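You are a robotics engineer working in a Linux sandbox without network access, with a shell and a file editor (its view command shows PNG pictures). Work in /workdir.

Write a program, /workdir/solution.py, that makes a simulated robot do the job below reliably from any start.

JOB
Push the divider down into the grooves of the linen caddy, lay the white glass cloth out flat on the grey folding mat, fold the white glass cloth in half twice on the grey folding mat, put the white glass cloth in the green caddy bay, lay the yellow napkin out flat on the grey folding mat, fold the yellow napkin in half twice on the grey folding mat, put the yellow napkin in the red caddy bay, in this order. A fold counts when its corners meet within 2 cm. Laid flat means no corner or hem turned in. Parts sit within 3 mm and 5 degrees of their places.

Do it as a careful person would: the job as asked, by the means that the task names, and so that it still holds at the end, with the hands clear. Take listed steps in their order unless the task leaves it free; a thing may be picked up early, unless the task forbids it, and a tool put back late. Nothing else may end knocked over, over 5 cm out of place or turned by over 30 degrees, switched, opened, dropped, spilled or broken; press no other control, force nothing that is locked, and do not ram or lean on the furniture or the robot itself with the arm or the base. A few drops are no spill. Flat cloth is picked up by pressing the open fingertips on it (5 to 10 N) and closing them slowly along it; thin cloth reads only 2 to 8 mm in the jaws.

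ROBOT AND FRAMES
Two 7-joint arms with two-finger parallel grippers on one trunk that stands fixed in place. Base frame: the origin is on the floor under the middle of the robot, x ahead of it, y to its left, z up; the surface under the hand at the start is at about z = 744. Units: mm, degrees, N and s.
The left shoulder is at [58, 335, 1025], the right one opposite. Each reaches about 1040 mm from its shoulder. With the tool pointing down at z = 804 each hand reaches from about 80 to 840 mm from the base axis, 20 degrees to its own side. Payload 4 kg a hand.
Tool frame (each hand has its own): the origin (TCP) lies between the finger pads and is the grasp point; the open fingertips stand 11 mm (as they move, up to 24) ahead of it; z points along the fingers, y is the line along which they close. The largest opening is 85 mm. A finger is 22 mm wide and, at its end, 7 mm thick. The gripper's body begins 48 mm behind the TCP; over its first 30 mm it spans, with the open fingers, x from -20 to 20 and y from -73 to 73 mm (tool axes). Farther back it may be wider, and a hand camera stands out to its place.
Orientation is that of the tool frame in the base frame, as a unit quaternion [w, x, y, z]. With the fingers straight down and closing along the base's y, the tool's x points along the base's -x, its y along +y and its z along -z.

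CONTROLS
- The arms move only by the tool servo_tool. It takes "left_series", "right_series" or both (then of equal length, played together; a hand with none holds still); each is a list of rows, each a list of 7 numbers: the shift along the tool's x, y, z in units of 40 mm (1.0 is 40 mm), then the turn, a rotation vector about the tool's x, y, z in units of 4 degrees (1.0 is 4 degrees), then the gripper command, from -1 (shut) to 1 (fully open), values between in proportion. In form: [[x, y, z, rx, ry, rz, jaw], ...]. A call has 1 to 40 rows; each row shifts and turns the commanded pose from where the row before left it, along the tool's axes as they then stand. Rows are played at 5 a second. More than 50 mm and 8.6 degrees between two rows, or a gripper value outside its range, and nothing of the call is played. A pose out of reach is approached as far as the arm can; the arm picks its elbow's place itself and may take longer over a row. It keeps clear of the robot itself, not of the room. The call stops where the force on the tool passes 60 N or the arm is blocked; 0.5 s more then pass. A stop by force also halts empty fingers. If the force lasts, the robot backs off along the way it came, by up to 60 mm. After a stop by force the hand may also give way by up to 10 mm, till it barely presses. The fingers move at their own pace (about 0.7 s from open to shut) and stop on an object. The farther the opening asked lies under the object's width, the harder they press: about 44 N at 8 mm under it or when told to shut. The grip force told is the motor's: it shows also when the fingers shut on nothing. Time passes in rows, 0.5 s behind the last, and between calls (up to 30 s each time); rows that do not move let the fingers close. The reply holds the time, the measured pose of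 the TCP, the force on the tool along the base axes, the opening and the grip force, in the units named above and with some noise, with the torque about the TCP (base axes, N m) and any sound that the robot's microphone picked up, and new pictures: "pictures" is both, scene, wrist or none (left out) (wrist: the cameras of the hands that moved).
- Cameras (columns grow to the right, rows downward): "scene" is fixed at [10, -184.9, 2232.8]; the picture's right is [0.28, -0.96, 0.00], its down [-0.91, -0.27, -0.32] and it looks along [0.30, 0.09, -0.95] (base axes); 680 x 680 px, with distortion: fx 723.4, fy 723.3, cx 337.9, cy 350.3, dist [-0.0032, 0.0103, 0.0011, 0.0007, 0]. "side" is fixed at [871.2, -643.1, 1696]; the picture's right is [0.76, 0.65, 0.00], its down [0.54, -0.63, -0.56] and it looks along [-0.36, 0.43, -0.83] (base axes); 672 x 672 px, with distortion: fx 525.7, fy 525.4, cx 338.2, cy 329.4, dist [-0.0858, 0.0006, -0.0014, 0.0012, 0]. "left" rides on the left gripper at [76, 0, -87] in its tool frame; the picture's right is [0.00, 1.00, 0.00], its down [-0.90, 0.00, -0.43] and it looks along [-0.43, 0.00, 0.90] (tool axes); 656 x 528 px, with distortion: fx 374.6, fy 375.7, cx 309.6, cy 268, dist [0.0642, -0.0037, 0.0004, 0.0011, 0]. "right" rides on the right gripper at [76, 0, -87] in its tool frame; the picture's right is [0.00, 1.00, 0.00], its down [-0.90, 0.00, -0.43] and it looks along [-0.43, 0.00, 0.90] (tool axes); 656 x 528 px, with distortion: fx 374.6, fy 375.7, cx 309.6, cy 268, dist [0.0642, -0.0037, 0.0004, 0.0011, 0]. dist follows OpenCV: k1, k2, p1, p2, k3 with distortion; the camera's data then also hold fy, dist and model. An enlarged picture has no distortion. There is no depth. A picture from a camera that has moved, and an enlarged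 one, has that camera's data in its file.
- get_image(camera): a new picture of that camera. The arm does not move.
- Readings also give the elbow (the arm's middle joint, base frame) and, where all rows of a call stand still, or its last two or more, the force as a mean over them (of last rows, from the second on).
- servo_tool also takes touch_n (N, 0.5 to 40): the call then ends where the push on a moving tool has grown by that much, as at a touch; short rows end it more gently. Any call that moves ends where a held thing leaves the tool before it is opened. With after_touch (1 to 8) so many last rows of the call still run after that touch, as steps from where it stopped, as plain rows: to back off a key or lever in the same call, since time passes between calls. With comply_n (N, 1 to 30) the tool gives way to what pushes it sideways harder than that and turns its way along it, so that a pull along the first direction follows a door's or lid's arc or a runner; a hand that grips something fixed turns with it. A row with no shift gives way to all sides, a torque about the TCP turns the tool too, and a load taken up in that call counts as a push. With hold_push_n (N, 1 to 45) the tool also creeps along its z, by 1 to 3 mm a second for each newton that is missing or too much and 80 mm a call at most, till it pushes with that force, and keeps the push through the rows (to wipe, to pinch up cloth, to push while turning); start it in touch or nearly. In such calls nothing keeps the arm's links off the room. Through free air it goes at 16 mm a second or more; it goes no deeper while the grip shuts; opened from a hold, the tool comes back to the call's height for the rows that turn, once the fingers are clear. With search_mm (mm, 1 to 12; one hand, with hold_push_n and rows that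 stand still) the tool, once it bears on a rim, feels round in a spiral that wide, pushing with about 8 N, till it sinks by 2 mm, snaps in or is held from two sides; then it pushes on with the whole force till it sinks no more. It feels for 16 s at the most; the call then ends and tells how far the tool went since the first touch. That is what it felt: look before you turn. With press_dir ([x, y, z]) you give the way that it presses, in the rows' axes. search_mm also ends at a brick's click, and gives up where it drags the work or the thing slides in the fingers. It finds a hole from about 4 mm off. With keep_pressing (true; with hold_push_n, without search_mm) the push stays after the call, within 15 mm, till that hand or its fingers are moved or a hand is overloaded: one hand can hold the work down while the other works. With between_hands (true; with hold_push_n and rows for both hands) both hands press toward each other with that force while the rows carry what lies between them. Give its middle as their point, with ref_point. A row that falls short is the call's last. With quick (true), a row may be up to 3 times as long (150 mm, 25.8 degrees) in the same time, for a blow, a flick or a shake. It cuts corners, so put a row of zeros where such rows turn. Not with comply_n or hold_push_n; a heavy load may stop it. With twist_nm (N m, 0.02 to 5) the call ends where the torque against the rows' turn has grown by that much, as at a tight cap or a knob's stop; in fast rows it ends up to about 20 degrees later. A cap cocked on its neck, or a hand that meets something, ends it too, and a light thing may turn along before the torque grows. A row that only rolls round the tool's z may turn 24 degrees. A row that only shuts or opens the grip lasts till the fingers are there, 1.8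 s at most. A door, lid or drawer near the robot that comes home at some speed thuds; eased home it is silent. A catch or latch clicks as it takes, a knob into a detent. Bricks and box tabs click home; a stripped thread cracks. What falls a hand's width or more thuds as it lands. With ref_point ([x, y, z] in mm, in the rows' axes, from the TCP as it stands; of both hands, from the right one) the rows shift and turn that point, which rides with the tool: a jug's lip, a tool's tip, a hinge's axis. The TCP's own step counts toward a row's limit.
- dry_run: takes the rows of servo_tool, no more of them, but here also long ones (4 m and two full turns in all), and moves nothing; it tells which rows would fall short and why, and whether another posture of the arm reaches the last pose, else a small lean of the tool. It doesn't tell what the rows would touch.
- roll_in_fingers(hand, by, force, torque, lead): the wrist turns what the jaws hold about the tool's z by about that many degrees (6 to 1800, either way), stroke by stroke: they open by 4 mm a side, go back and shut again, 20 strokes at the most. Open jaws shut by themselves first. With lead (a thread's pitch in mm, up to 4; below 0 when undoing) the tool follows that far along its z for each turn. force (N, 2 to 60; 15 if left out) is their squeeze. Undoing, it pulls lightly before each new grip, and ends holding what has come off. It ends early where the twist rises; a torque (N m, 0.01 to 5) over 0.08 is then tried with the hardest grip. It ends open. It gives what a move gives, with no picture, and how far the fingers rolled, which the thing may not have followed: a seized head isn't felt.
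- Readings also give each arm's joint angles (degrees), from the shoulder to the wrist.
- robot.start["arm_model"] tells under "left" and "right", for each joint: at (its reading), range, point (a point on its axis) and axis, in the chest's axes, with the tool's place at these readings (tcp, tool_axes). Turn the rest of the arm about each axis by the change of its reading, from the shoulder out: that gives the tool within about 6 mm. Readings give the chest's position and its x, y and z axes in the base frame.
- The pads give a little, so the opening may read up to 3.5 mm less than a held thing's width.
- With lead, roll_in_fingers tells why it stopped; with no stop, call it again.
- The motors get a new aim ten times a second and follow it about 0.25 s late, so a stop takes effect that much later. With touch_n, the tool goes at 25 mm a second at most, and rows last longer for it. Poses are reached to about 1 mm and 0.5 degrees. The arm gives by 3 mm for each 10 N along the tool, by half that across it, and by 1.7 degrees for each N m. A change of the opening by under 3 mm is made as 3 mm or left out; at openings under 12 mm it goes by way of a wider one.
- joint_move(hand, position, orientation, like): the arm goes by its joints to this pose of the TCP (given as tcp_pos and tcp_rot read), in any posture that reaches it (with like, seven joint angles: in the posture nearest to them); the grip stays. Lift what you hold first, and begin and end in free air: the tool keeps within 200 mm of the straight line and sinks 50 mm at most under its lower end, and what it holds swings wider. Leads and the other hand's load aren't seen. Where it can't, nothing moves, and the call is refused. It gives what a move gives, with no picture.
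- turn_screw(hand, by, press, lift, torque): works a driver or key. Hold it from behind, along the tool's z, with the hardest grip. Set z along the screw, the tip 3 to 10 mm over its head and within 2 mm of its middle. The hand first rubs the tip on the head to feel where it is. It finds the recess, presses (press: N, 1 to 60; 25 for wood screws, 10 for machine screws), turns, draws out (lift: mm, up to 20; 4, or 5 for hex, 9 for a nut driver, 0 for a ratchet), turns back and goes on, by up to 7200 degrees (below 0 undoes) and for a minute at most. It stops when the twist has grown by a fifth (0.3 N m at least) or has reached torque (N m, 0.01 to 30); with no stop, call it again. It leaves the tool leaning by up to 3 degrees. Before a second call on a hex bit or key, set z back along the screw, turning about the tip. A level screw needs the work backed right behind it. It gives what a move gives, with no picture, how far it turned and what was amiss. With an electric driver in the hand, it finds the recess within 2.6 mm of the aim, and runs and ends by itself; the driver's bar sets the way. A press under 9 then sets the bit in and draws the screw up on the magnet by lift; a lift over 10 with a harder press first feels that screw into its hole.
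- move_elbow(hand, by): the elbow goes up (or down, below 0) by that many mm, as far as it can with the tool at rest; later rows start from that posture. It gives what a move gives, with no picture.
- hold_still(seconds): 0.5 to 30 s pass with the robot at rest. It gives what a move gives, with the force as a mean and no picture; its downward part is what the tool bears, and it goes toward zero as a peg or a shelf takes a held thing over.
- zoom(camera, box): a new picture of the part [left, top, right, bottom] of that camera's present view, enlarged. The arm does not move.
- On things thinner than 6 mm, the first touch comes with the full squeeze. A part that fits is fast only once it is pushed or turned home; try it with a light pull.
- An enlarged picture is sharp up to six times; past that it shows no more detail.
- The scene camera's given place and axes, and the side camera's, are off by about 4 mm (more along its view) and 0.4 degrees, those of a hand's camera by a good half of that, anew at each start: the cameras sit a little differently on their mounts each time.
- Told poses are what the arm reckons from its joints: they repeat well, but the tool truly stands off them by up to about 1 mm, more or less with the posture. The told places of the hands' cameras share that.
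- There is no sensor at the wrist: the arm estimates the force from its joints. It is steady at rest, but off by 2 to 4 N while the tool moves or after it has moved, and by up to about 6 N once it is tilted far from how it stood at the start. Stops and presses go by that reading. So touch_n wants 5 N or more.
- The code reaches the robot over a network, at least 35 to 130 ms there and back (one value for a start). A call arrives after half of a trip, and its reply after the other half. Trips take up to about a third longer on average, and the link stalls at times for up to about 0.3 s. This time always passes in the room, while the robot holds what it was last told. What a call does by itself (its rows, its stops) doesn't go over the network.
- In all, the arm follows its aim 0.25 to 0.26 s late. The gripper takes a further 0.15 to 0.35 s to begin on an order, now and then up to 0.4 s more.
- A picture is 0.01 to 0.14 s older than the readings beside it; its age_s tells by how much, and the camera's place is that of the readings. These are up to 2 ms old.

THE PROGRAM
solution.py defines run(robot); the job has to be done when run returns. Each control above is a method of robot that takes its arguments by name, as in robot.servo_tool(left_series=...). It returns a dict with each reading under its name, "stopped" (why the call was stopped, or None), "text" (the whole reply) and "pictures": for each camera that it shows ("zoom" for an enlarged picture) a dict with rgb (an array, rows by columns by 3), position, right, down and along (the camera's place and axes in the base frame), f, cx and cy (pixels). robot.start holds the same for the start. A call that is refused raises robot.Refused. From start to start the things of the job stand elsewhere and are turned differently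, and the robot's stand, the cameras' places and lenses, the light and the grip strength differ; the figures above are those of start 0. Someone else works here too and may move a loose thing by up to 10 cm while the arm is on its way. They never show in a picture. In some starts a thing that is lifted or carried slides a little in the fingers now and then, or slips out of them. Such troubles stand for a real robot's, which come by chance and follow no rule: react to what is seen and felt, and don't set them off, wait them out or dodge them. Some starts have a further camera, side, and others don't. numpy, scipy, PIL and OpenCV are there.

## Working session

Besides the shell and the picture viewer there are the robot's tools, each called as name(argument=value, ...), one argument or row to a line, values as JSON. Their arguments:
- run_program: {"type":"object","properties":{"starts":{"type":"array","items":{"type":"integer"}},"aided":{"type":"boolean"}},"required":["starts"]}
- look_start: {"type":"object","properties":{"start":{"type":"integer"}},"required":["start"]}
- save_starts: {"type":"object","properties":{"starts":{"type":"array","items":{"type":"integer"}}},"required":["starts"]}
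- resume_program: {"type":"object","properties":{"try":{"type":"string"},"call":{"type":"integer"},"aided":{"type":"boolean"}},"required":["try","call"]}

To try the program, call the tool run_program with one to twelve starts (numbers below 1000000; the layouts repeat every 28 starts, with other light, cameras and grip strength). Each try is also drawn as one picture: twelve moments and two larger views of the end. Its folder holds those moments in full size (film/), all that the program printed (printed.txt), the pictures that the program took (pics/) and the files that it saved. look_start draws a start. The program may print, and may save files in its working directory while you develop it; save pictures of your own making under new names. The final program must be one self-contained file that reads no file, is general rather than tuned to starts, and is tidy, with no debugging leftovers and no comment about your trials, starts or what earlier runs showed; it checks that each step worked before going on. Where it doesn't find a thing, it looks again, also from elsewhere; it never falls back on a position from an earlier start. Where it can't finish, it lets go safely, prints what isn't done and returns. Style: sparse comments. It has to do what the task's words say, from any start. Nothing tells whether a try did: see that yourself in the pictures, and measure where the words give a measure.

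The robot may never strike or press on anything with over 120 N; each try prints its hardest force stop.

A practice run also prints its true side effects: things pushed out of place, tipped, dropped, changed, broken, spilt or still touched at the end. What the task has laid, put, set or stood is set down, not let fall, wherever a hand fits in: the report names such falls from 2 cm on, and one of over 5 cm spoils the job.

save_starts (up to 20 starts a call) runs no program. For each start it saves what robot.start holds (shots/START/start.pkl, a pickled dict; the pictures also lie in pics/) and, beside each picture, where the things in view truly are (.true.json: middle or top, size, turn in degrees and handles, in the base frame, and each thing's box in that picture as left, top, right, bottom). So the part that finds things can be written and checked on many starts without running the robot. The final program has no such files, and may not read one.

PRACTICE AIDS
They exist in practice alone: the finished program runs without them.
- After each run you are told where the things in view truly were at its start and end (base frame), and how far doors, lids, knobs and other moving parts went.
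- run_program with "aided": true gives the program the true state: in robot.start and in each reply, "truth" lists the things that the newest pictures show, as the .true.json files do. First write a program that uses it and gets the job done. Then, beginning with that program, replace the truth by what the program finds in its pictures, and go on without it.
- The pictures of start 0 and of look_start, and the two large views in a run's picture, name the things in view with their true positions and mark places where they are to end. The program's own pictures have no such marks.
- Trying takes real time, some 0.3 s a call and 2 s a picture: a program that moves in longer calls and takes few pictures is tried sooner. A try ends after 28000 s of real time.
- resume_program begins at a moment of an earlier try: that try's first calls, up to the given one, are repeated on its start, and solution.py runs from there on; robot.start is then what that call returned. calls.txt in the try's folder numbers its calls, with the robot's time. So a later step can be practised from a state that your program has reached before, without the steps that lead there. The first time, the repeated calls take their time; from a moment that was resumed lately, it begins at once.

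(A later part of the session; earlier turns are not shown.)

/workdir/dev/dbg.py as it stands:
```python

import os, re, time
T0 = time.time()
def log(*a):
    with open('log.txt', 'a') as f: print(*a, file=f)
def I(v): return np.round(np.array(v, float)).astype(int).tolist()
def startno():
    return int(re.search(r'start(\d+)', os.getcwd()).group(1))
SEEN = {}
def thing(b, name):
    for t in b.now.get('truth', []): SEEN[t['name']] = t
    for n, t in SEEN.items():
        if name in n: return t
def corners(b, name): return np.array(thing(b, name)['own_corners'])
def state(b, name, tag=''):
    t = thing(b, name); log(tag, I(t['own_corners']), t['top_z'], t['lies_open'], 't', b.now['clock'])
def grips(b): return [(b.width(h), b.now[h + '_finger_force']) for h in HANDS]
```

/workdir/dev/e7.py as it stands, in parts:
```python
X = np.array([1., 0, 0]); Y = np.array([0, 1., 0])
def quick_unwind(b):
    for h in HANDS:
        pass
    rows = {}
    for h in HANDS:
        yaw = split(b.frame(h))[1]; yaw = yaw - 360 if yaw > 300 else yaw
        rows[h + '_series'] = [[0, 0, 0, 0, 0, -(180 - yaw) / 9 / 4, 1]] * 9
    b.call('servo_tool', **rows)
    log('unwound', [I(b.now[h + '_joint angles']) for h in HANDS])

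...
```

run_program(
  starts=[11,39,67,95,123,151,179,207,235,263,291,319],
  aided=true,
)

```text
start 11: the program ran to its end; ended at 34 s after 28 calls; force stops 0; side effects: none; picture: runs/009_start11/film.png
truly, at the start (base frame, mm): linen caddy middle [528.0, -486.0, 761.0], turned -80.0 degrees; divider middle [715.0, -19.0, 781.0], turned -75.0 degrees; white glass cloth middle [453.0, 321.0, 741.0], its own corners [[297.0, 499.0, 741.0], [320.0, 139.0, 741.0], [600.0, 148.0, 741.0], [576.0, 509.0, 741.0]], 100% lying open; grey folding mat top [485.0, -95.0, 744.0], turned -90.0 degrees; green caddy bay top [429.0, -503.0, 747.0], turned -80.0 degrees; yellow napkin middle [661.0, 326.0, 740.0], its own corners [[515.0, 493.0, 741.0], [495.0, 192.0, 741.0], [798.0, 166.0, 741.0], [817.0, 468.0, 742.0]], 100% lying open; red caddy bay top [626.0, -469.0, 747.0], turned -80.0 degrees; slotted rest middle [715.0, -19.0, 752.0], turned -75.0 degrees
truly, at the end (base frame, mm): linen caddy middle [528.0, -486.0, 761.0], turned -80.0 degrees; divider middle [715.0, -19.0, 781.0], turned -75.0 degrees; white glass cloth middle [453.0, 321.0, 741.0], its own corners [[297.0, 499.0, 741.0], [320.0, 139.0, 741.0], [600.0, 148.0, 741.0], [576.0, 509.0, 741.0]], 100% lying open; grey folding mat top [485.0, -95.0, 744.0], turned -90.0 degrees; green caddy bay top [429.0, -503.0, 747.0], turned -80.0 degrees; yellow napkin middle [661.0, 326.0, 740.0], its own corners [[515.0, 493.0, 741.0], [495.0, 192.0, 741.0], [798.0, 166.0, 741.0], [817.0, 468.0, 742.0]], 100% lying open; red caddy bay top [626.0, -469.0, 747.0], turned -80.0 degrees; slotted rest middle [715.0, -19.0, 752.0], turned -75.0 degrees

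start 39: the program ran to its end; ended at 35 s after 28 calls; force stops 0; side effects: none; picture: runs/009_start39/film.png
truly, at the start (base frame, mm): linen caddy middle [528.0, -486.0, 761.0], turned -80.0 degrees; divider middle [715.0, -19.0, 781.0], turned -75.0 degrees; white glass cloth middle [453.0, 321.0, 741.0], its own corners [[297.0, 499.0, 741.0], [320.0, 139.0, 741.0], [600.0, 148.0, 741.0], [576.0, 509.0, 741.0]], 100% lying open; grey folding mat top [485.0, -95.0, 744.0], turned -90.0 degrees; green caddy bay top [429.0, -503.0, 747.0], turned -80.0 degrees; yellow napkin middle [661.0, 326.0, 740.0], its own corners [[515.0, 493.0, 741.0], [495.0, 192.0, 741.0], [798.0, 166.0, 741.0], [817.0, 468.0, 742.0]], 100% lying open; red caddy bay top [626.0, -469.0, 747.0], turned -80.0 degrees; slotted rest middle [715.0, -19.0, 752.0], turned -75.0 degrees
truly, at the end (base frame, mm): linen caddy middle [528.0, -486.0, 761.0], turned -80.0 degrees; divider middle [715.0, -19.0, 781.0], turned -75.0 degrees; white glass cloth middle [453.0, 321.0, 741.0], its own corners [[297.0, 499.0, 741.0], [320.0, 139.0, 741.0], [600.0, 148.0, 741.0], [576.0, 509.0, 741.0]], 100% lying open; grey folding mat top [485.0, -95.0, 744.0], turned -90.0 degrees; green caddy bay top [429.0, -503.0, 747.0], turned -80.0 degrees; yellow napkin middle [661.0, 326.0, 740.0], its own corners [[515.0, 493.0, 741.0], [495.0, 192.0, 741.0], [798.0, 166.0, 741.0], [817.0, 468.0, 742.0]], 100% lying open; red caddy bay top [626.0, -469.0, 747.0], turned -80.0 degrees; slotted rest middle [715.0, -19.0, 752.0], turned -75.0 degrees

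start 67: the program ran to its end; ended at 34 s after 28 calls; force stops 0; side effects: none; picture: runs/009_start67/film.png
truly, at the start (base frame, mm): linen caddy middle [528.0, -486.0, 761.0], turned -80.0 degrees; divider middle [715.0, -19.0, 781.0], turned -75.0 degrees; white glass cloth middle [453.0, 321.0, 741.0], its own corners [[297.0, 499.0, 741.0], [320.0, 139.0, 741.0], [600.0, 148.0, 741.0], [576.0, 509.0, 741.0]], 100% lying open; grey folding mat top [485.0, -95.0, 744.0], turned -90.0 degrees; green caddy bay top [429.0, -503.0, 747.0], turned -80.0 degrees; yellow napkin middle [661.0, 326.0, 740.0], its own corners [[515.0, 493.0, 741.0], [495.0, 192.0, 741.0], [798.0, 166.0, 741.0], [817.0, 468.0, 742.0]], 100% lying open; red caddy bay top [626.0, -469.0, 747.0], turned -80.0 degrees; slotted rest middle [715.0, -19.0, 752.0], turned -75.0 degrees
truly, at the end (base frame, mm): linen caddy middle [528.0, -486.0, 761.0], turned -80.0 degrees; divider middle [715.0, -19.0, 781.0], turned -75.0 degrees; white glass cloth middle [453.0, 321.0, 741.0], its own corners [[297.0, 499.0, 741.0], [320.0, 139.0, 741.0], [600.0, 148.0, 741.0], [576.0, 509.0, 741.0]], 100% lying open; grey folding mat top [485.0, -95.0, 744.0], turned -90.0 degrees; green caddy bay top [429.0, -503.0, 747.0], turned -80.0 degrees; yellow napkin middle [661.0, 326.0, 740.0], its own corners [[515.0, 493.0, 741.0], [495.0, 192.0, 741.0], [798.0, 166.0, 741.0], [817.0, 468.0, 742.0]], 100% lying open; red caddy bay top [626.0, -469.0, 747.0], turned -80.0 degrees; slotted rest middle [715.0, -19.0, 752.0], turned -75.0 degrees

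start 95: the program ran to its end; ended at 35 s after 28 calls; force stops 0; side effects: none; picture: runs/009_start95/film.png
truly, at the start (base frame, mm): linen caddy middle [528.0, -486.0, 761.0], turned -80.0 degrees; divider middle [715.0, -19.0, 781.0], turned -75.0 degrees; white glass cloth middle [453.0, 321.0, 741.0], its own corners [[297.0, 499.0, 741.0], [320.0, 139.0, 741.0], [600.0, 148.0, 741.0], [576.0, 509.0, 741.0]], 100% lying open; grey folding mat top [485.0, -95.0, 744.0], turned -90.0 degrees; green caddy bay top [429.0, -503.0, 747.0], turned -80.0 degrees; yellow napkin middle [661.0, 326.0, 740.0], its own corners [[515.0, 493.0, 741.0], [495.0, 192.0, 741.0], [798.0, 166.0, 741.0], [817.0, 468.0, 742.0]], 100% lying open; red caddy bay top [626.0, -469.0, 747.0], turned -80.0 degrees; slotted rest middle [715.0, -19.0, 752.0], turned -75.0 degrees
truly, at the end (base frame, mm): linen caddy middle [528.0, -486.0, 761.0], turned -80.0 degrees; divider middle [715.0, -19.0, 781.0], turned -75.0 degrees; white glass cloth middle [453.0, 321.0, 741.0], its own corners [[297.0, 499.0, 741.0], [320.0, 139.0, 741.0], [600.0, 148.0, 741.0], [576.0, 509.0, 741.0]], 100% lying open; grey folding mat top [485.0, -95.0, 744.0], turned -90.0 degrees; green caddy bay top [429.0, -503.0, 747.0], turned -80.0 degrees; yellow napkin middle [661.0, 326.0, 740.0], its own corners [[515.0, 493.0, 741.0], [495.0, 192.0, 741.0], [798.0, 166.0, 741.0], [817.0, 468.0, 742.0]], 100% lying open; red caddy bay top [626.0, -469.0, 747.0], turned -80.0 degrees; slotted rest middle [715.0, -19.0, 752.0], turned -75.0 degrees

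start 123: the program ran to its end; ended at 34 s after 28 calls; force stops 0; side effects: none; picture: runs/009_start123/film.png
truly, at the start (base frame, mm): linen caddy middle [528.0, -486.0, 761.0], turned -80.0 degrees; divider middle [715.0, -19.0, 781.0], turned -75.0 degrees; white glass cloth middle [453.0, 321.0, 741.0], its own corners [[297.0, 499.0, 741.0], [320.0, 139.0, 741.0], [600.0, 148.0, 741.0], [576.0, 509.0, 741.0]], 100% lying open; grey folding mat top [485.0, -95.0, 744.0], turned -90.0 degrees; green caddy bay top [429.0, -503.0, 747.0], turned -80.0 degrees; yellow napkin middle [661.0, 326.0, 740.0], its own corners [[515.0, 493.0, 741.0], [495.0, 192.0, 741.0], [798.0, 166.0, 741.0], [817.0, 468.0, 742.0]], 100% lying open; red caddy bay top [626.0, -469.0, 747.0], turned -80.0 degrees; leaflet middle [864.0, -378.0, 873.0], turned -91.0 degrees; slotted rest middle [715.0, -19.0, 752.0], turned -75.0 degrees
truly, at the end (base frame, mm): linen caddy middle [528.0, -486.0, 761.0], turned -80.0 degrees; divider middle [715.0, -19.0, 781.0], turned -75.0 degrees; white glass cloth middle [453.0, 321.0, 741.0], its own corners [[297.0, 499.0, 741.0], [320.0, 139.0, 741.0], [600.0, 148.0, 741.0], [576.0, 509.0, 741.0]], 100% lying open; grey folding mat top [485.0, -95.0, 744.0], turned -90.0 degrees; green caddy bay top [429.0, -503.0, 747.0], turned -80.0 degrees; yellow napkin middle [661.0, 326.0, 740.0], its own corners [[515.0, 493.0, 741.0], [495.0, 192.0, 741.0], [798.0, 166.0, 741.0], [817.0, 468.0, 742.0]], 100% lying open; red caddy bay top [626.0, -469.0, 747.0], turned -80.0 degrees; slotted rest middle [715.0, -19.0, 752.0], turned -75.0 degrees

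start 151: the program ran to its end; ended at 34 s after 28 calls; force stops 0; side effects: none; picture: runs/009_start151/film.png
truly, at the start (base frame, mm): linen caddy middle [528.0, -486.0, 761.0], turned -80.0 degrees; divider middle [715.0, -19.0, 781.0], turned -75.0 degrees; white glass cloth middle [453.0, 321.0, 741.0], its own corners [[297.0, 499.0, 741.0], [320.0, 139.0, 741.0], [600.0, 148.0, 741.0], [576.0, 509.0, 741.0]], 100% lying open; grey folding mat top [485.0, -95.0, 744.0], turned -90.0 degrees; green caddy bay top [429.0, -503.0, 747.0], turned -80.0 degrees; yellow napkin middle [661.0, 326.0, 740.0], its own corners [[515.0, 493.0, 741.0], [495.0, 192.0, 741.0], [798.0, 166.0, 741.0], [817.0, 468.0, 742.0]], 100% lying open; red caddy bay top [626.0, -469.0, 747.0], turned -80.0 degrees; slotted rest middle [715.0, -19.0, 752.0], turned -75.0 degrees; leaflet middle [864.0, -378.0, 873.0], turned -91.0 degrees
truly, at the end (base frame, mm): linen caddy middle [528.0, -486.0, 761.0], turned -80.0 degrees; divider middle [715.0, -19.0, 781.0], turned -75.0 degrees; white glass cloth middle [453.0, 321.0, 741.0], its own corners [[297.0, 499.0, 741.0], [320.0, 139.0, 741.0], [600.0, 148.0, 741.0], [576.0, 509.0, 741.0]], 100% lying open; grey folding mat top [485.0, -95.0, 744.0], turned -90.0 degrees; green caddy bay top [429.0, -503.0, 747.0], turned -80.0 degrees; yellow napkin middle [661.0, 326.0, 740.0], its own corners [[515.0, 493.0, 741.0], [495.0, 192.0, 741.0], [798.0, 166.0, 741.0], [817.0, 468.0, 742.0]], 100% lying open; red caddy bay top [626.0, -469.0, 747.0], turned -80.0 degrees; slotted rest middle [715.0, -19.0, 752.0], turned -75.0 degrees

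start 179: the program ran to its end; ended at 33 s after 28 calls; force stops 0; side effects: none; picture: runs/009_start179/film.png
truly, at the start (base frame, mm): linen caddy middle [528.0, -486.0, 761.0], turned -80.0 degrees; divider middle [715.0, -20.0, 781.0], turned -75.0 degrees; white glass cloth middle [453.0, 321.0, 741.0], its own corners [[297.0, 499.0, 741.0], [320.0, 139.0, 741.0], [600.0, 148.0, 741.0], [576.0, 508.0, 741.0]], 100% lying open; grey folding mat top [485.0, -95.0, 744.0], turned -90.0 degrees; green caddy bay top [429.0, -503.0, 747.0], turned -80.0 degrees; yellow napkin middle [661.0, 326.0, 740.0], its own corners [[515.0, 493.0, 741.0], [495.0, 191.0, 741.0], [798.0, 166.0, 741.0], [817.0, 467.0, 742.0]], 100% lying open; red caddy bay top [626.0, -469.0, 747.0], turned -80.0 degrees; slotted rest middle [715.0, -20.0, 752.0], turned -75.0 degrees; leaflet middle [864.0, -379.0, 873.0], turned -91.0 degrees
truly, at the end (base frame, mm): linen caddy middle [528.0, -486.0, 761.0], turned -80.0 degrees; divider middle [715.0, -20.0, 781.0], turned -75.0 degrees; white glass cloth middle [453.0, 321.0, 741.0], its own corners [[297.0, 499.0, 741.0], [320.0, 139.0, 741.0], [600.0, 148.0, 741.0], [576.0, 508.0, 741.0]], 100% lying open; grey folding mat top [485.0, -95.0, 744.0], turned -90.0 degrees; green caddy bay top [429.0, -503.0, 747.0], turned -80.0 degrees; yellow napkin middle [661.0, 326.0, 740.0], its own corners [[515.0, 493.0, 741.0], [495.0, 191.0, 741.0], [798.0, 166.0, 741.0], [817.0, 467.0, 742.0]], 100% lying open; red caddy bay top [626.0, -469.0, 747.0], turned -80.0 degrees; slotted rest middle [715.0, -20.0, 752.0], turned -75.0 degrees

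start 207: the program ran to its end; ended at 34 s after 28 calls; force stops 0; side effects: none; picture: runs/009_start207/film.png
truly, at the start (base frame, mm): linen caddy middle [528.0, -486.0, 761.0], turned -80.0 degrees; divider middle [715.0, -19.0, 781.0], turned -75.0 degrees; white glass cloth middle [453.0, 321.0, 741.0], its own corners [[297.0, 499.0, 741.0], [320.0, 139.0, 741.0], [600.0, 148.0, 741.0], [576.0, 509.0, 741.0]], 100% lying open; grey folding mat top [485.0, -95.0, 744.0], turned -90.0 degrees; green caddy bay top [429.0, -503.0, 747.0], turned -80.0 degrees; yellow napkin middle [661.0, 326.0, 740.0], its own corners [[515.0, 493.0, 741.0], [495.0, 192.0, 741.0], [798.0, 166.0, 741.0], [817.0, 468.0, 742.0]], 100% lying open; red caddy bay top [626.0, -469.0, 747.0], turned -80.0 degrees; slotted rest middle [715.0, -19.0, 752.0], turned -75.0 degrees; leaflet middle [864.0, -378.0, 873.0], turned -91.0 degrees
truly, at the end (base frame, mm): linen caddy middle [528.0, -486.0, 761.0], turned -80.0 degrees; divider middle [715.0, -19.0, 781.0], turned -75.0 degrees; white glass cloth middle [453.0, 321.0, 741.0], its own corners [[297.0, 499.0, 741.0], [320.0, 139.0, 741.0], [600.0, 148.0, 741.0], [576.0, 509.0, 741.0]], 100% lying open; grey folding mat top [485.0, -95.0, 744.0], turned -90.0 degrees; green caddy bay top [429.0, -503.0, 747.0], turned -80.0 degrees; yellow napkin middle [661.0, 326.0, 740.0], its own corners [[515.0, 493.0, 741.0], [495.0, 192.0, 741.0], [798.0, 166.0, 741.0], [817.0, 468.0, 742.0]], 100% lying open; red caddy bay top [626.0, -469.0, 747.0], turned -80.0 degrees; slotted rest middle [715.0, -19.0, 752.0], turned -75.0 degrees

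start 235: the program ran to its end; ended at 37 s after 28 calls; force stops 0; side effects: none; picture: runs/009_start235/film.png
truly, at the start (base frame, mm): linen caddy middle [528.0, -486.0, 761.0], turned -80.0 degrees; divider middle [715.0, -19.0, 781.0], turned -75.0 degrees; white glass cloth middle [453.0, 321.0, 741.0], its own corners [[297.0, 499.0, 741.0], [320.0, 139.0, 741.0], [600.0, 148.0, 741.0], [576.0, 509.0, 741.0]], 100% lying open; grey folding mat top [485.0, -95.0, 744.0], turned -90.0 degrees; green caddy bay top [429.0, -503.0, 747.0], turned -80.0 degrees; yellow napkin middle [661.0, 326.0, 740.0], its own corners [[515.0, 493.0, 741.0], [495.0, 192.0, 741.0], [798.0, 166.0, 741.0], [817.0, 468.0, 742.0]], 100% lying open; red caddy bay top [626.0, -469.0, 747.0], turned -80.0 degrees; slotted rest middle [715.0, -19.0, 752.0], turned -75.0 degrees; leaflet middle [864.0, -378.0, 873.0], turned -91.0 degrees
truly, at the end (base frame, mm): linen caddy middle [528.0, -486.0, 761.0], turned -80.0 degrees; divider middle [715.0, -19.0, 781.0], turned -75.0 degrees; white glass cloth middle [453.0, 321.0, 741.0], its own corners [[297.0, 499.0, 741.0], [320.0, 139.0, 741.0], [600.0, 148.0, 741.0], [576.0, 509.0, 741.0]], 100% lying open; grey folding mat top [485.0, -95.0, 744.0], turned -90.0 degrees; green caddy bay top [429.0, -503.0, 747.0], turned -80.0 degrees; yellow napkin middle [661.0, 326.0, 740.0], its own corners [[515.0, 493.0, 741.0], [495.0, 192.0, 741.0], [798.0, 166.0, 741.0], [817.0, 468.0, 742.0]], 100% lying open; red caddy bay top [626.0, -469.0, 747.0], turned -80.0 degrees; slotted rest middle [715.0, -19.0, 752.0], turned -75.0 degrees

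start 263: the program ran to its end; ended at 34 s after 28 calls; force stops 0; side effects: none; picture: runs/009_start263/film.png
truly, at the start (base frame, mm): linen caddy middle [528.0, -486.0, 761.0], turned -80.0 degrees; divider middle [715.0, -19.0, 781.0], turned -75.0 degrees; white glass cloth middle [453.0, 321.0, 741.0], its own corners [[297.0, 499.0, 741.0], [320.0, 139.0, 741.0], [600.0, 148.0, 741.0], [576.0, 509.0, 741.0]], 100% lying open; grey folding mat top [485.0, -95.0, 744.0], turned -90.0 degrees; green caddy bay top [429.0, -503.0, 747.0], turned -80.0 degrees; yellow napkin middle [661.0, 326.0, 740.0], its own corners [[515.0, 493.0, 741.0], [495.0, 192.0, 741.0], [798.0, 166.0, 741.0], [817.0, 468.0, 742.0]], 100% lying open; red caddy bay top [626.0, -469.0, 747.0], turned -80.0 degrees; slotted rest middle [715.0, -19.0, 752.0], turned -75.0 degrees
truly, at the end (base frame, mm): linen caddy middle [528.0, -486.0, 761.0], turned -80.0 degrees; divider middle [715.0, -19.0, 781.0], turned -75.0 degrees; white glass cloth middle [453.0, 321.0, 741.0], its own corners [[297.0, 499.0, 741.0], [320.0, 139.0, 741.0], [600.0, 148.0, 741.0], [576.0, 509.0, 741.0]], 100% lying open; grey folding mat top [485.0, -95.0, 744.0], turned -90.0 degrees; green caddy bay top [429.0, -503.0, 747.0], turned -80.0 degrees; yellow napkin middle [661.0, 326.0, 740.0], its own corners [[515.0, 493.0, 741.0], [495.0, 192.0, 741.0], [798.0, 166.0, 741.0], [817.0, 468.0, 742.0]], 100% lying open; red caddy bay top [626.0, -469.0, 747.0], turned -80.0 degrees; slotted rest middle [715.0, -19.0, 752.0], turned -75.0 degrees

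start 291: the program ran to its end; ended at 33 s after 28 calls; force stops 0; side effects: none; picture: runs/009_start291/film.png
truly, at the start (base frame, mm): linen caddy middle [528.0, -486.0, 761.0], turned -80.0 degrees; divider middle [715.0, -19.0, 781.0], turned -75.0 degrees; white glass cloth middle [453.0, 321.0, 741.0], its own corners [[297.0, 499.0, 741.0], [320.0, 139.0, 741.0], [600.0, 148.0, 741.0], [576.0, 509.0, 741.0]], 100% lying open; grey folding mat top [485.0, -95.0, 744.0], turned -90.0 degrees; green caddy bay top [429.0, -503.0, 747.0], turned -80.0 degrees; yellow napkin middle [661.0, 326.0, 740.0], its own corners [[515.0, 493.0, 741.0], [495.0, 192.0, 741.0], [798.0, 166.0, 741.0], [817.0, 468.0, 742.0]], 100% lying open; red caddy bay top [626.0, -469.0, 747.0], turned -80.0 degrees; slotted rest middle [715.0, -19.0, 752.0], turned -75.0 degrees
truly, at the end (base frame, mm): linen caddy middle [528.0, -486.0, 761.0], turned -80.0 degrees; divider middle [715.0, -19.0, 781.0], turned -75.0 degrees; white glass cloth middle [453.0, 321.0, 741.0], its own corners [[297.0, 499.0, 741.0], [320.0, 139.0, 741.0], [600.0, 148.0, 741.0], [576.0, 509.0, 741.0]], 100% lying open; grey folding mat top [485.0, -95.0, 744.0], turned -90.0 degrees; green caddy bay top [429.0, -503.0, 747.0], turned -80.0 degrees; yellow napkin middle [661.0, 326.0, 740.0], its own corners [[515.0, 493.0, 741.0], [495.0, 192.0, 741.0], [798.0, 166.0, 741.0], [817.0, 468.0, 742.0]], 100% lying open; red caddy bay top [626.0, -469.0, 747.0], turned -80.0 degrees; slotted rest middle [715.0, -19.0, 752.0], turned -75.0 degrees

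start 319: the program ran to its end; ended at 32 s after 28 calls; force stops 0; side effects: none; picture: runs/009_start319/film.png
truly, at the start (base frame, mm): linen caddy middle [528.0, -486.0, 761.0], turned -80.0 degrees; divider middle [715.0, -19.0, 781.0], turned -75.0 degrees; white glass cloth middle [453.0, 321.0, 741.0], its own corners [[297.0, 499.0, 741.0], [320.0, 139.0, 741.0], [600.0, 148.0, 741.0], [576.0, 509.0, 741.0]], 100% lying open; grey folding mat top [485.0, -95.0, 744.0], turned -90.0 degrees; green caddy bay top [429.0, -503.0, 747.0], turned -80.0 degrees; yellow napkin middle [661.0, 326.0, 740.0], its own corners [[515.0, 493.0, 741.0], [495.0, 192.0, 741.0], [798.0, 166.0, 741.0], [817.0, 468.0, 742.0]], 100% lying open; red caddy bay top [626.0, -469.0, 747.0], turned -80.0 degrees; slotted rest middle [715.0, -19.0, 752.0], turned -75.0 degrees
truly, at the end (base frame, mm): linen caddy middle [528.0, -486.0, 761.0], turned -80.0 degrees; divider middle [715.0, -19.0, 781.0], turned -75.0 degrees; white glass cloth middle [453.0, 321.0, 741.0], its own corners [[297.0, 499.0, 741.0], [320.0, 139.0, 741.0], [600.0, 148.0, 741.0], [576.0, 509.0, 741.0]], 100% lying open; grey folding mat top [485.0, -95.0, 744.0], turned -90.0 degrees; green caddy bay top [429.0, -503.0, 747.0], turned -80.0 degrees; yellow napkin middle [661.0, 326.0, 740.0], its own corners [[515.0, 493.0, 741.0], [495.0, 192.0, 741.0], [798.0, 166.0, 741.0], [817.0, 468.0, 742.0]], 100% lying open; red caddy bay top [626.0, -469.0, 747.0], turned -80.0 degrees; slotted rest middle [715.0, -19.0, 752.0], turned -75.0 degrees
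```

```bash
cd /workdir && cat runs/009_start11/log.txt; cut -c1-170 runs/009_start11/calls.txt | head -12; grep -h began runs/009_*/log.txt | tr '\n' ' '
```

```text
began 21:53:31
unwound [[31, 22, 22, 83, -9, 77, 92], [-31, 62, -119, 85, 61, 117, 175]]
  pinch [[160, -226, 226], [120, -397, 273]] [(0.0, 21.1), (0.0, 21.2)]
  pinch [[132, -197, 216], [103, -348, 271]] [(0.0, 21.8), (0.0, 22.1)]
  pinch [[113, -184, 209], [88, -309, 269]] [(0.0, 21.7), (0.0, 21.6)]
1 1.7 s servo_tool
2 3.4 s servo_tool
3 4.2 s servo_tool
4 5.7 s servo_tool
5 7.1 s servo_tool
6 8.3 s servo_tool
7 9.5 s servo_tool
8 10.3 s servo_tool
9 11.7 s servo_tool
10 12.5 s servo_tool
11 14.2 s servo_tool
12 15.1 s servo_tool
began 21:53:31 began 21:53:30 began 21:54:32 began 21:54:32 began 21:54:32 began 21:53:30 began 21:54:32 began 21:54:28 began 21:53:31 began 21:53:31 began 21:54:30 began 21:53:30 
```

```bash
cd /workdir && sed -i 's/^    quick_unwind(b)/    b.unwind()/' dev/e7.py && cat dev/motion.py dev/dbg.py dev/e7.py > solution.py
```

```text
(no output)
```

run_program(
  starts=[11,39,67,95,123,151,179,207,235,263,291,319],
  aided=true,
)

```text
start 11: the program ran to its end; ended at 93 s after 34 calls; force stops 0; side effects: none; picture: runs/010_start11/film.png
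truly, at the start (base frame, mm): linen caddy middle [528.0, -486.0, 761.0], turned -80.0 degrees; divider middle [715.0, -19.0, 781.0], turned -75.0 degrees; white glass cloth middle [453.0, 321.0, 741.0], its own corners [[297.0, 499.0, 741.0], [320.0, 139.0, 741.0], [600.0, 148.0, 741.0], [576.0, 509.0, 741.0]], 100% lying open; grey folding mat top [485.0, -95.0, 744.0], turned -90.0 degrees; green caddy bay top [429.0, -503.0, 747.0], turned -80.0 degrees; yellow napkin middle [661.0, 326.0, 740.0], its own corners [[515.0, 493.0, 741.0], [495.0, 192.0, 741.0], [798.0, 166.0, 741.0], [817.0, 468.0, 742.0]], 100% lying open; red caddy bay top [626.0, -469.0, 747.0], turned -80.0 degrees; slotted rest middle [715.0, -19.0, 752.0], turned -75.0 degrees
truly, at the end (base frame, mm): linen caddy middle [528.0, -486.0, 761.0], turned -80.0 degrees; divider middle [715.0, -19.0, 781.0], turned -75.0 degrees; white glass cloth middle [395.0, -205.0, 756.0], its own corners [[488.0, -169.0, 746.0], [363.0, -251.0, 745.0], [383.0, -267.0, 748.0], [462.0, -217.0, 797.0]], 19% lying open; grey folding mat top [485.0, -95.0, 744.0], turned -90.0 degrees; green caddy bay top [429.0, -503.0, 747.0], turned -80.0 degrees; yellow napkin middle [660.0, 326.0, 740.0], its own corners [[515.0, 493.0, 741.0], [495.0, 191.0, 741.0], [798.0, 166.0, 741.0], [817.0, 468.0, 742.0]], 100% lying open; red caddy bay top [626.0, -469.0, 747.0], turned -80.0 degrees; slotted rest middle [715.0, -19.0, 752.0], turned -75.0 degrees

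start 39: the program ran to its end; ended at 96 s after 34 calls; force stops 0; side effects: none; picture: runs/010_start39/film.png
truly, at the start (base frame, mm): linen caddy middle [528.0, -486.0, 761.0], turned -80.0 degrees; divider middle [715.0, -19.0, 781.0], turned -75.0 degrees; white glass cloth middle [453.0, 321.0, 741.0], its own corners [[297.0, 499.0, 741.0], [320.0, 139.0, 741.0], [600.0, 148.0, 741.0], [576.0, 509.0, 741.0]], 100% lying open; grey folding mat top [485.0, -95.0, 744.0], turned -90.0 degrees; green caddy bay top [429.0, -503.0, 747.0], turned -80.0 degrees; yellow napkin middle [661.0, 326.0, 740.0], its own corners [[515.0, 493.0, 741.0], [495.0, 192.0, 741.0], [798.0, 166.0, 741.0], [817.0, 468.0, 742.0]], 100% lying open; red caddy bay top [626.0, -469.0, 747.0], turned -80.0 degrees; slotted rest middle [715.0, -19.0, 752.0], turned -75.0 degrees
truly, at the end (base frame, mm): linen caddy middle [528.0, -486.0, 761.0], turned -80.0 degrees; divider middle [715.0, -19.0, 781.0], turned -75.0 degrees; white glass cloth middle [390.0, -197.0, 757.0], its own corners [[489.0, -181.0, 745.0], [343.0, -258.0, 745.0], [390.0, -261.0, 749.0], [458.0, -242.0, 776.0]], 21% lying open; grey folding mat top [485.0, -95.0, 744.0], turned -90.0 degrees; green caddy bay top [429.0, -503.0, 747.0], turned -80.0 degrees; yellow napkin middle [661.0, 326.0, 740.0], its own corners [[515.0, 493.0, 741.0], [495.0, 191.0, 741.0], [798.0, 166.0, 741.0], [817.0, 468.0, 742.0]], 100% lying open; red caddy bay top [626.0, -469.0, 747.0], turned -80.0 degrees; slotted rest middle [715.0, -19.0, 752.0], turned -75.0 degrees

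start 67: the program ran to its end; ended at 92 s after 34 calls; force stops 0; side effects: none; picture: runs/010_start67/film.png
truly, at the start (base frame, mm): linen caddy middle [528.0, -486.0, 761.0], turned -80.0 degrees; divider middle [715.0, -19.0, 781.0], turned -75.0 degrees; white glass cloth middle [453.0, 321.0, 741.0], its own corners [[297.0, 499.0, 741.0], [320.0, 139.0, 741.0], [600.0, 148.0, 741.0], [576.0, 509.0, 741.0]], 100% lying open; grey folding mat top [485.0, -95.0, 744.0], turned -90.0 degrees; green caddy bay top [429.0, -503.0, 747.0], turned -80.0 degrees; yellow napkin middle [661.0, 326.0, 740.0], its own corners [[515.0, 493.0, 741.0], [495.0, 192.0, 741.0], [798.0, 166.0, 741.0], [817.0, 468.0, 742.0]], 100% lying open; red caddy bay top [626.0, -469.0, 747.0], turned -80.0 degrees; slotted rest middle [715.0, -19.0, 752.0], turned -75.0 degrees
truly, at the end (base frame, mm): linen caddy middle [528.0, -486.0, 761.0], turned -80.0 degrees; divider middle [715.0, -19.0, 781.0], turned -75.0 degrees; white glass cloth middle [398.0, -106.0, 750.0], its own corners [[370.0, 91.0, 745.0], [353.0, -261.0, 747.0], [404.0, -283.0, 746.0], [425.0, 47.0, 751.0]], 41% lying open; grey folding mat top [485.0, -95.0, 744.0], turned -90.0 degrees; green caddy bay top [429.0, -503.0, 747.0], turned -80.0 degrees; yellow napkin middle [661.0, 326.0, 740.0], its own corners [[515.0, 493.0, 741.0], [495.0, 191.0, 741.0], [798.0, 166.0, 741.0], [817.0, 468.0, 742.0]], 100% lying open; red caddy bay top [626.0, -469.0, 747.0], turned -80.0 degrees; slotted rest middle [715.0, -19.0, 752.0], turned -75.0 degrees

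start 95: the program ran to its end; ended at 87 s after 34 calls; force stops 0; side effects: none; picture: runs/010_start95/film.png
truly, at the start (base frame, mm): linen caddy middle [528.0, -486.0, 761.0], turned -80.0 degrees; divider middle [715.0, -19.0, 781.0], turned -75.0 degrees; white glass cloth middle [453.0, 321.0, 741.0], its own corners [[297.0, 499.0, 741.0], [320.0, 139.0, 741.0], [600.0, 148.0, 741.0], [576.0, 509.0, 741.0]], 100% lying open; grey folding mat top [485.0, -95.0, 744.0], turned -90.0 degrees; green caddy bay top [429.0, -503.0, 747.0], turned -80.0 degrees; yellow napkin middle [661.0, 326.0, 740.0], its own corners [[515.0, 493.0, 741.0], [495.0, 192.0, 741.0], [798.0, 166.0, 741.0], [817.0, 468.0, 742.0]], 100% lying open; red caddy bay top [626.0, -469.0, 747.0], turned -80.0 degrees; slotted rest middle [715.0, -19.0, 752.0], turned -75.0 degrees
truly, at the end (base frame, mm): linen caddy middle [528.0, -486.0, 761.0], turned -80.0 degrees; divider middle [715.0, -19.0, 781.0], turned -75.0 degrees; white glass cloth middle [392.0, -76.0, 749.0], its own corners [[363.0, 110.0, 745.0], [352.0, -242.0, 745.0], [367.0, -242.0, 752.0], [415.0, 92.0, 748.0]], 40% lying open; grey folding mat top [485.0, -95.0, 744.0], turned -90.0 degrees; green caddy bay top [429.0, -503.0, 747.0], turned -80.0 degrees; yellow napkin middle [661.0, 326.0, 740.0], its own corners [[515.0, 493.0, 741.0], [495.0, 191.0, 741.0], [798.0, 166.0, 741.0], [817.0, 468.0, 742.0]], 100% lying open; red caddy bay top [626.0, -469.0, 747.0], turned -80.0 degrees; slotted rest middle [715.0, -19.0, 752.0], turned -75.0 degrees

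start 123: the program ran to its end; ended at 97 s after 34 calls; force stops 0; side effects: none; picture: runs/010_start123/film.png
truly, at the start (base frame, mm): linen caddy middle [528.0, -486.0, 761.0], turned -80.0 degrees; divider middle [715.0, -19.0, 781.0], turned -75.0 degrees; white glass cloth middle [453.0, 321.0, 741.0], its own corners [[297.0, 499.0, 741.0], [320.0, 139.0, 741.0], [600.0, 148.0, 741.0], [576.0, 509.0, 741.0]], 100% lying open; grey folding mat top [485.0, -95.0, 744.0], turned -90.0 degrees; green caddy bay top [429.0, -503.0, 747.0], turned -80.0 degrees; yellow napkin middle [661.0, 326.0, 740.0], its own corners [[515.0, 493.0, 741.0], [495.0, 192.0, 741.0], [798.0, 166.0, 741.0], [817.0, 468.0, 742.0]], 100% lying open; red caddy bay top [626.0, -469.0, 747.0], turned -80.0 degrees; leaflet middle [864.0, -378.0, 873.0], turned -91.0 degrees; slotted rest middle [715.0, -19.0, 752.0], turned -75.0 degrees
truly, at the end (base frame, mm): linen caddy middle [528.0, -486.0, 761.0], turned -80.0 degrees; divider middle [715.0, -19.0, 781.0], turned -75.0 degrees; white glass cloth middle [374.0, -172.0, 756.0], its own corners [[449.0, -114.0, 759.0], [327.0, -235.0, 745.0], [345.0, -259.0, 754.0], [387.0, -207.0, 761.0]], 20% lying open; grey folding mat top [485.0, -95.0, 744.0], turned -90.0 degrees; green caddy bay top [429.0, -503.0, 747.0], turned -80.0 degrees; yellow napkin middle [660.0, 326.0, 740.0], its own corners [[515.0, 493.0, 741.0], [495.0, 192.0, 741.0], [798.0, 166.0, 741.0], [817.0, 468.0, 742.0]], 100% lying open; red caddy bay top [626.0, -469.0, 747.0], turned -80.0 degrees; slotted rest middle [715.0, -19.0, 752.0], turned -75.0 degrees

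start 151: the program ran to its end; ended at 90 s after 34 calls; force stops 0; side effects: none; picture: runs/010_start151/film.png
truly, at the start (base frame, mm): linen caddy middle [528.0, -486.0, 761.0], turned -80.0 degrees; divider middle [715.0, -19.0, 781.0], turned -75.0 degrees; white glass cloth middle [453.0, 321.0, 741.0], its own corners [[297.0, 499.0, 741.0], [320.0, 139.0, 741.0], [600.0, 148.0, 741.0], [576.0, 509.0, 741.0]], 100% lying open; grey folding mat top [485.0, -95.0, 744.0], turned -90.0 degrees; green caddy bay top [429.0, -503.0, 747.0], turned -80.0 degrees; yellow napkin middle [661.0, 326.0, 740.0], its own corners [[515.0, 493.0, 741.0], [495.0, 192.0, 741.0], [798.0, 166.0, 741.0], [817.0, 468.0, 742.0]], 100% lying open; red caddy bay top [626.0, -469.0, 747.0], turned -80.0 degrees; slotted rest middle [715.0, -19.0, 752.0], turned -75.0 degrees; leaflet middle [864.0, -378.0, 873.0], turned -91.0 degrees
truly, at the end (base frame, mm): linen caddy middle [528.0, -486.0, 761.0], turned -80.0 degrees; divider middle [715.0, -19.0, 781.0], turned -75.0 degrees; white glass cloth middle [407.0, -209.0, 753.0], its own corners [[406.0, -163.0, 765.0], [340.0, -260.0, 745.0], [370.0, -288.0, 745.0], [443.0, -227.0, 768.0]], 20% lying open; grey folding mat top [485.0, -95.0, 744.0], turned -90.0 degrees; green caddy bay top [429.0, -503.0, 747.0], turned -80.0 degrees; yellow napkin middle [661.0, 326.0, 740.0], its own corners [[515.0, 493.0, 741.0], [495.0, 191.0, 741.0], [798.0, 166.0, 741.0], [817.0, 468.0, 742.0]], 100% lying open; red caddy bay top [626.0, -469.0, 747.0], turned -80.0 degrees; slotted rest middle [715.0, -19.0, 752.0], turned -75.0 degrees

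start 179: the program ran to its end; ended at 88 s after 34 calls; force stops 0; side effects: none; picture: runs/010_start179/film.png
truly, at the start (base frame, mm): linen caddy middle [528.0, -486.0, 761.0], turned -80.0 degrees; divider middle [715.0, -20.0, 781.0], turned -75.0 degrees; white glass cloth middle [453.0, 321.0, 741.0], its own corners [[297.0, 499.0, 741.0], [320.0, 139.0, 741.0], [600.0, 148.0, 741.0], [576.0, 508.0, 741.0]], 100% lying open; grey folding mat top [485.0, -95.0, 744.0], turned -90.0 degrees; green caddy bay top [429.0, -503.0, 747.0], turned -80.0 degrees; yellow napkin middle [661.0, 326.0, 740.0], its own corners [[515.0, 493.0, 741.0], [495.0, 191.0, 741.0], [798.0, 166.0, 741.0], [817.0, 467.0, 742.0]], 100% lying open; red caddy bay top [626.0, -469.0, 747.0], turned -80.0 degrees; slotted rest middle [715.0, -20.0, 752.0], turned -75.0 degrees; leaflet middle [864.0, -379.0, 873.0], turned -91.0 degrees
truly, at the end (base frame, mm): linen caddy middle [528.0, -486.0, 761.0], turned -80.0 degrees; divider middle [715.0, -20.0, 781.0], turned -75.0 degrees; white glass cloth middle [391.0, -87.0, 748.0], its own corners [[374.0, 104.0, 745.0], [349.0, -250.0, 745.0], [384.0, -257.0, 760.0], [418.0, 54.0, 749.0]], 42% lying open; grey folding mat top [485.0, -95.0, 744.0], turned -90.0 degrees; green caddy bay top [429.0, -503.0, 747.0], turned -80.0 degrees; yellow napkin middle [661.0, 326.0, 740.0], its own corners [[515.0, 493.0, 741.0], [495.0, 191.0, 741.0], [798.0, 166.0, 741.0], [817.0, 467.0, 742.0]], 100% lying open; red caddy bay top [626.0, -469.0, 747.0], turned -80.0 degrees; slotted rest middle [715.0, -20.0, 752.0], turned -75.0 degrees

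start 207: the program ran to its end; ended at 90 s after 34 calls; force stops 0; side effects: none; picture: runs/010_start207/film.png
truly, at the start (base frame, mm): linen caddy middle [528.0, -486.0, 761.0], turned -80.0 degrees; divider middle [715.0, -19.0, 781.0], turned -75.0 degrees; white glass cloth middle [453.0, 321.0, 741.0], its own corners [[297.0, 499.0, 741.0], [320.0, 139.0, 741.0], [600.0, 148.0, 741.0], [576.0, 509.0, 741.0]], 100% lying open; grey folding mat top [485.0, -95.0, 744.0], turned -90.0 degrees; green caddy bay top [429.0, -503.0, 747.0], turned -80.0 degrees; yellow napkin middle [661.0, 326.0, 740.0], its own corners [[515.0, 493.0, 741.0], [495.0, 192.0, 741.0], [798.0, 166.0, 741.0], [817.0, 468.0, 742.0]], 100% lying open; red caddy bay top [626.0, -469.0, 747.0], turned -80.0 degrees; slotted rest middle [715.0, -19.0, 752.0], turned -75.0 degrees; leaflet middle [864.0, -378.0, 873.0], turned -91.0 degrees
truly, at the end (base frame, mm): linen caddy middle [528.0, -486.0, 761.0], turned -80.0 degrees; divider middle [715.0, -19.0, 781.0], turned -75.0 degrees; white glass cloth middle [381.0, -97.0, 749.0], its own corners [[344.0, 91.0, 745.0], [352.0, -260.0, 745.0], [389.0, -263.0, 752.0], [402.0, 43.0, 750.0]], 40% lying open; grey folding mat top [485.0, -95.0, 744.0], turned -90.0 degrees; green caddy bay top [429.0, -503.0, 747.0], turned -80.0 degrees; yellow napkin middle [661.0, 326.0, 740.0], its own corners [[515.0, 493.0, 741.0], [495.0, 191.0, 741.0], [798.0, 166.0, 741.0], [817.0, 468.0, 742.0]], 100% lying open; red caddy bay top [626.0, -469.0, 747.0], turned -80.0 degrees; slotted rest middle [715.0, -19.0, 752.0], turned -75.0 degrees

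start 235: the program ran to its end; ended at 93 s after 34 calls; force stops 0; side effects: none; picture: runs/010_start235/film.png
truly, at the start (base frame, mm): linen caddy middle [528.0, -486.0, 761.0], turned -80.0 degrees; divider middle [715.0, -19.0, 781.0], turned -75.0 degrees; white glass cloth middle [453.0, 321.0, 741.0], its own corners [[297.0, 499.0, 741.0], [320.0, 139.0, 741.0], [600.0, 148.0, 741.0], [576.0, 509.0, 741.0]], 100% lying open; grey folding mat top [485.0, -95.0, 744.0], turned -90.0 degrees; green caddy bay top [429.0, -503.0, 747.0], turned -80.0 degrees; yellow napkin middle [661.0, 326.0, 740.0], its own corners [[515.0, 493.0, 741.0], [495.0, 192.0, 741.0], [798.0, 166.0, 741.0], [817.0, 468.0, 742.0]], 100% lying open; red caddy bay top [626.0, -469.0, 747.0], turned -80.0 degrees; slotted rest middle [715.0, -19.0, 752.0], turned -75.0 degrees; leaflet middle [864.0, -378.0, 873.0], turned -91.0 degrees
truly, at the end (base frame, mm): linen caddy middle [528.0, -486.0, 761.0], turned -80.0 degrees; divider middle [715.0, -19.0, 781.0], turned -75.0 degrees; white glass cloth middle [387.0, -116.0, 750.0], its own corners [[345.0, 68.0, 745.0], [358.0, -254.0, 745.0], [395.0, -290.0, 749.0], [414.0, 38.0, 752.0]], 35% lying open; grey folding mat top [485.0, -95.0, 744.0], turned -90.0 degrees; green caddy bay top [429.0, -503.0, 747.0], turned -80.0 degrees; yellow napkin middle [661.0, 326.0, 740.0], its own corners [[515.0, 493.0, 741.0], [495.0, 191.0, 741.0], [798.0, 166.0, 741.0], [817.0, 468.0, 742.0]], 100% lying open; red caddy bay top [626.0, -469.0, 747.0], turned -80.0 degrees; slotted rest middle [715.0, -19.0, 752.0], turned -75.0 degrees

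start 263: the program ran to its end; ended at 91 s after 34 calls; force stops 0; side effects: none; picture: runs/010_start263/film.png
truly, at the start (base frame, mm): linen caddy middle [528.0, -486.0, 761.0], turned -80.0 degrees; divider middle [715.0, -19.0, 781.0], turned -75.0 degrees; white glass cloth middle [453.0, 321.0, 741.0], its own corners [[297.0, 499.0, 741.0], [320.0, 139.0, 741.0], [600.0, 148.0, 741.0], [576.0, 509.0, 741.0]], 100% lying open; grey folding mat top [485.0, -95.0, 744.0], turned -90.0 degrees; green caddy bay top [429.0, -503.0, 747.0], turned -80.0 degrees; yellow napkin middle [661.0, 326.0, 740.0], its own corners [[515.0, 493.0, 741.0], [495.0, 192.0, 741.0], [798.0, 166.0, 741.0], [817.0, 468.0, 742.0]], 100% lying open; red caddy bay top [626.0, -469.0, 747.0], turned -80.0 degrees; slotted rest middle [715.0, -19.0, 752.0], turned -75.0 degrees
truly, at the end (base frame, mm): linen caddy middle [528.0, -486.0, 761.0], turned -80.0 degrees; divider middle [715.0, -19.0, 781.0], turned -75.0 degrees; white glass cloth middle [377.0, -175.0, 756.0], its own corners [[455.0, -124.0, 748.0], [325.0, -228.0, 745.0], [359.0, -241.0, 748.0], [441.0, -171.0, 755.0]], 22% lying open; grey folding mat top [485.0, -95.0, 744.0], turned -90.0 degrees; green caddy bay top [429.0, -503.0, 747.0], turned -80.0 degrees; yellow napkin middle [661.0, 326.0, 740.0], its own corners [[515.0, 493.0, 741.0], [495.0, 191.0, 741.0], [798.0, 166.0, 741.0], [817.0, 468.0, 742.0]], 100% lying open; red caddy bay top [626.0, -469.0, 747.0], turned -80.0 degrees; slotted rest middle [715.0, -19.0, 752.0], turned -75.0 degrees

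start 291: the program ran to its end; ended at 91 s after 34 calls; force stops 0; side effects: none; picture: runs/010_start291/film.png
truly, at the start (base frame, mm): linen caddy middle [528.0, -486.0, 761.0], turned -80.0 degrees; divider middle [715.0, -19.0, 781.0], turned -75.0 degrees; white glass cloth middle [453.0, 321.0, 741.0], its own corners [[297.0, 499.0, 741.0], [320.0, 139.0, 741.0], [600.0, 148.0, 741.0], [576.0, 509.0, 741.0]], 100% lying open; grey folding mat top [485.0, -95.0, 744.0], turned -90.0 degrees; green caddy bay top [429.0, -503.0, 747.0], turned -80.0 degrees; yellow napkin middle [661.0, 326.0, 740.0], its own corners [[515.0, 493.0, 741.0], [495.0, 192.0, 741.0], [798.0, 166.0, 741.0], [817.0, 468.0, 742.0]], 100% lying open; red caddy bay top [626.0, -469.0, 747.0], turned -80.0 degrees; slotted rest middle [715.0, -19.0, 752.0], turned -75.0 degrees
truly, at the end (base frame, mm): linen caddy middle [528.0, -486.0, 761.0], turned -80.0 degrees; divider middle [715.0, -19.0, 781.0], turned -75.0 degrees; white glass cloth middle [402.0, -188.0, 756.0], its own corners [[504.0, -177.0, 745.0], [349.0, -290.0, 745.0], [396.0, -282.0, 748.0], [453.0, -213.0, 757.0]], 25% lying open; grey folding mat top [485.0, -95.0, 744.0], turned -90.0 degrees; green caddy bay top [429.0, -503.0, 747.0], turned -80.0 degrees; yellow napkin middle [661.0, 326.0, 740.0], its own corners [[515.0, 493.0, 741.0], [495.0, 191.0, 741.0], [798.0, 166.0, 741.0], [817.0, 468.0, 742.0]], 100% lying open; red caddy bay top [626.0, -469.0, 747.0], turned -80.0 degrees; slotted rest middle [715.0, -19.0, 752.0], turned -75.0 degrees

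start 319: the program ran to its end; ended at 88 s after 34 calls; force stops 0; side effects: none; picture: runs/010_start319/film.png
truly, at the start (base frame, mm): linen caddy middle [528.0, -486.0, 761.0], turned -80.0 degrees; divider middle [715.0, -19.0, 781.0], turned -75.0 degrees; white glass cloth middle [453.0, 321.0, 741.0], its own corners [[297.0, 499.0, 741.0], [320.0, 139.0, 741.0], [600.0, 148.0, 741.0], [576.0, 509.0, 741.0]], 100% lying open; grey folding mat top [485.0, -95.0, 744.0], turned -90.0 degrees; green caddy bay top [429.0, -503.0, 747.0], turned -80.0 degrees; yellow napkin middle [661.0, 326.0, 740.0], its own corners [[515.0, 493.0, 741.0], [495.0, 192.0, 741.0], [798.0, 166.0, 741.0], [817.0, 468.0, 742.0]], 100% lying open; red caddy bay top [626.0, -469.0, 747.0], turned -80.0 degrees; slotted rest middle [715.0, -19.0, 752.0], turned -75.0 degrees
truly, at the end (base frame, mm): linen caddy middle [528.0, -486.0, 761.0], turned -80.0 degrees; divider middle [715.0, -19.0, 781.0], turned -75.0 degrees; white glass cloth middle [385.0, -73.0, 748.0], its own corners [[380.0, 116.0, 745.0], [321.0, -230.0, 745.0], [349.0, -245.0, 747.0], [425.0, 75.0, 749.0]], 43% lying open; grey folding mat top [485.0, -95.0, 744.0], turned -90.0 degrees; green caddy bay top [429.0, -503.0, 747.0], turned -80.0 degrees; yellow napkin middle [661.0, 326.0, 740.0], its own corners [[515.0, 493.0, 741.0], [495.0, 191.0, 741.0], [798.0, 166.0, 741.0], [817.0, 468.0, 742.0]], 100% lying open; red caddy bay top [626.0, -469.0, 747.0], turned -80.0 degrees; slotted rest middle [715.0, -19.0, 752.0], turned -75.0 degrees
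```

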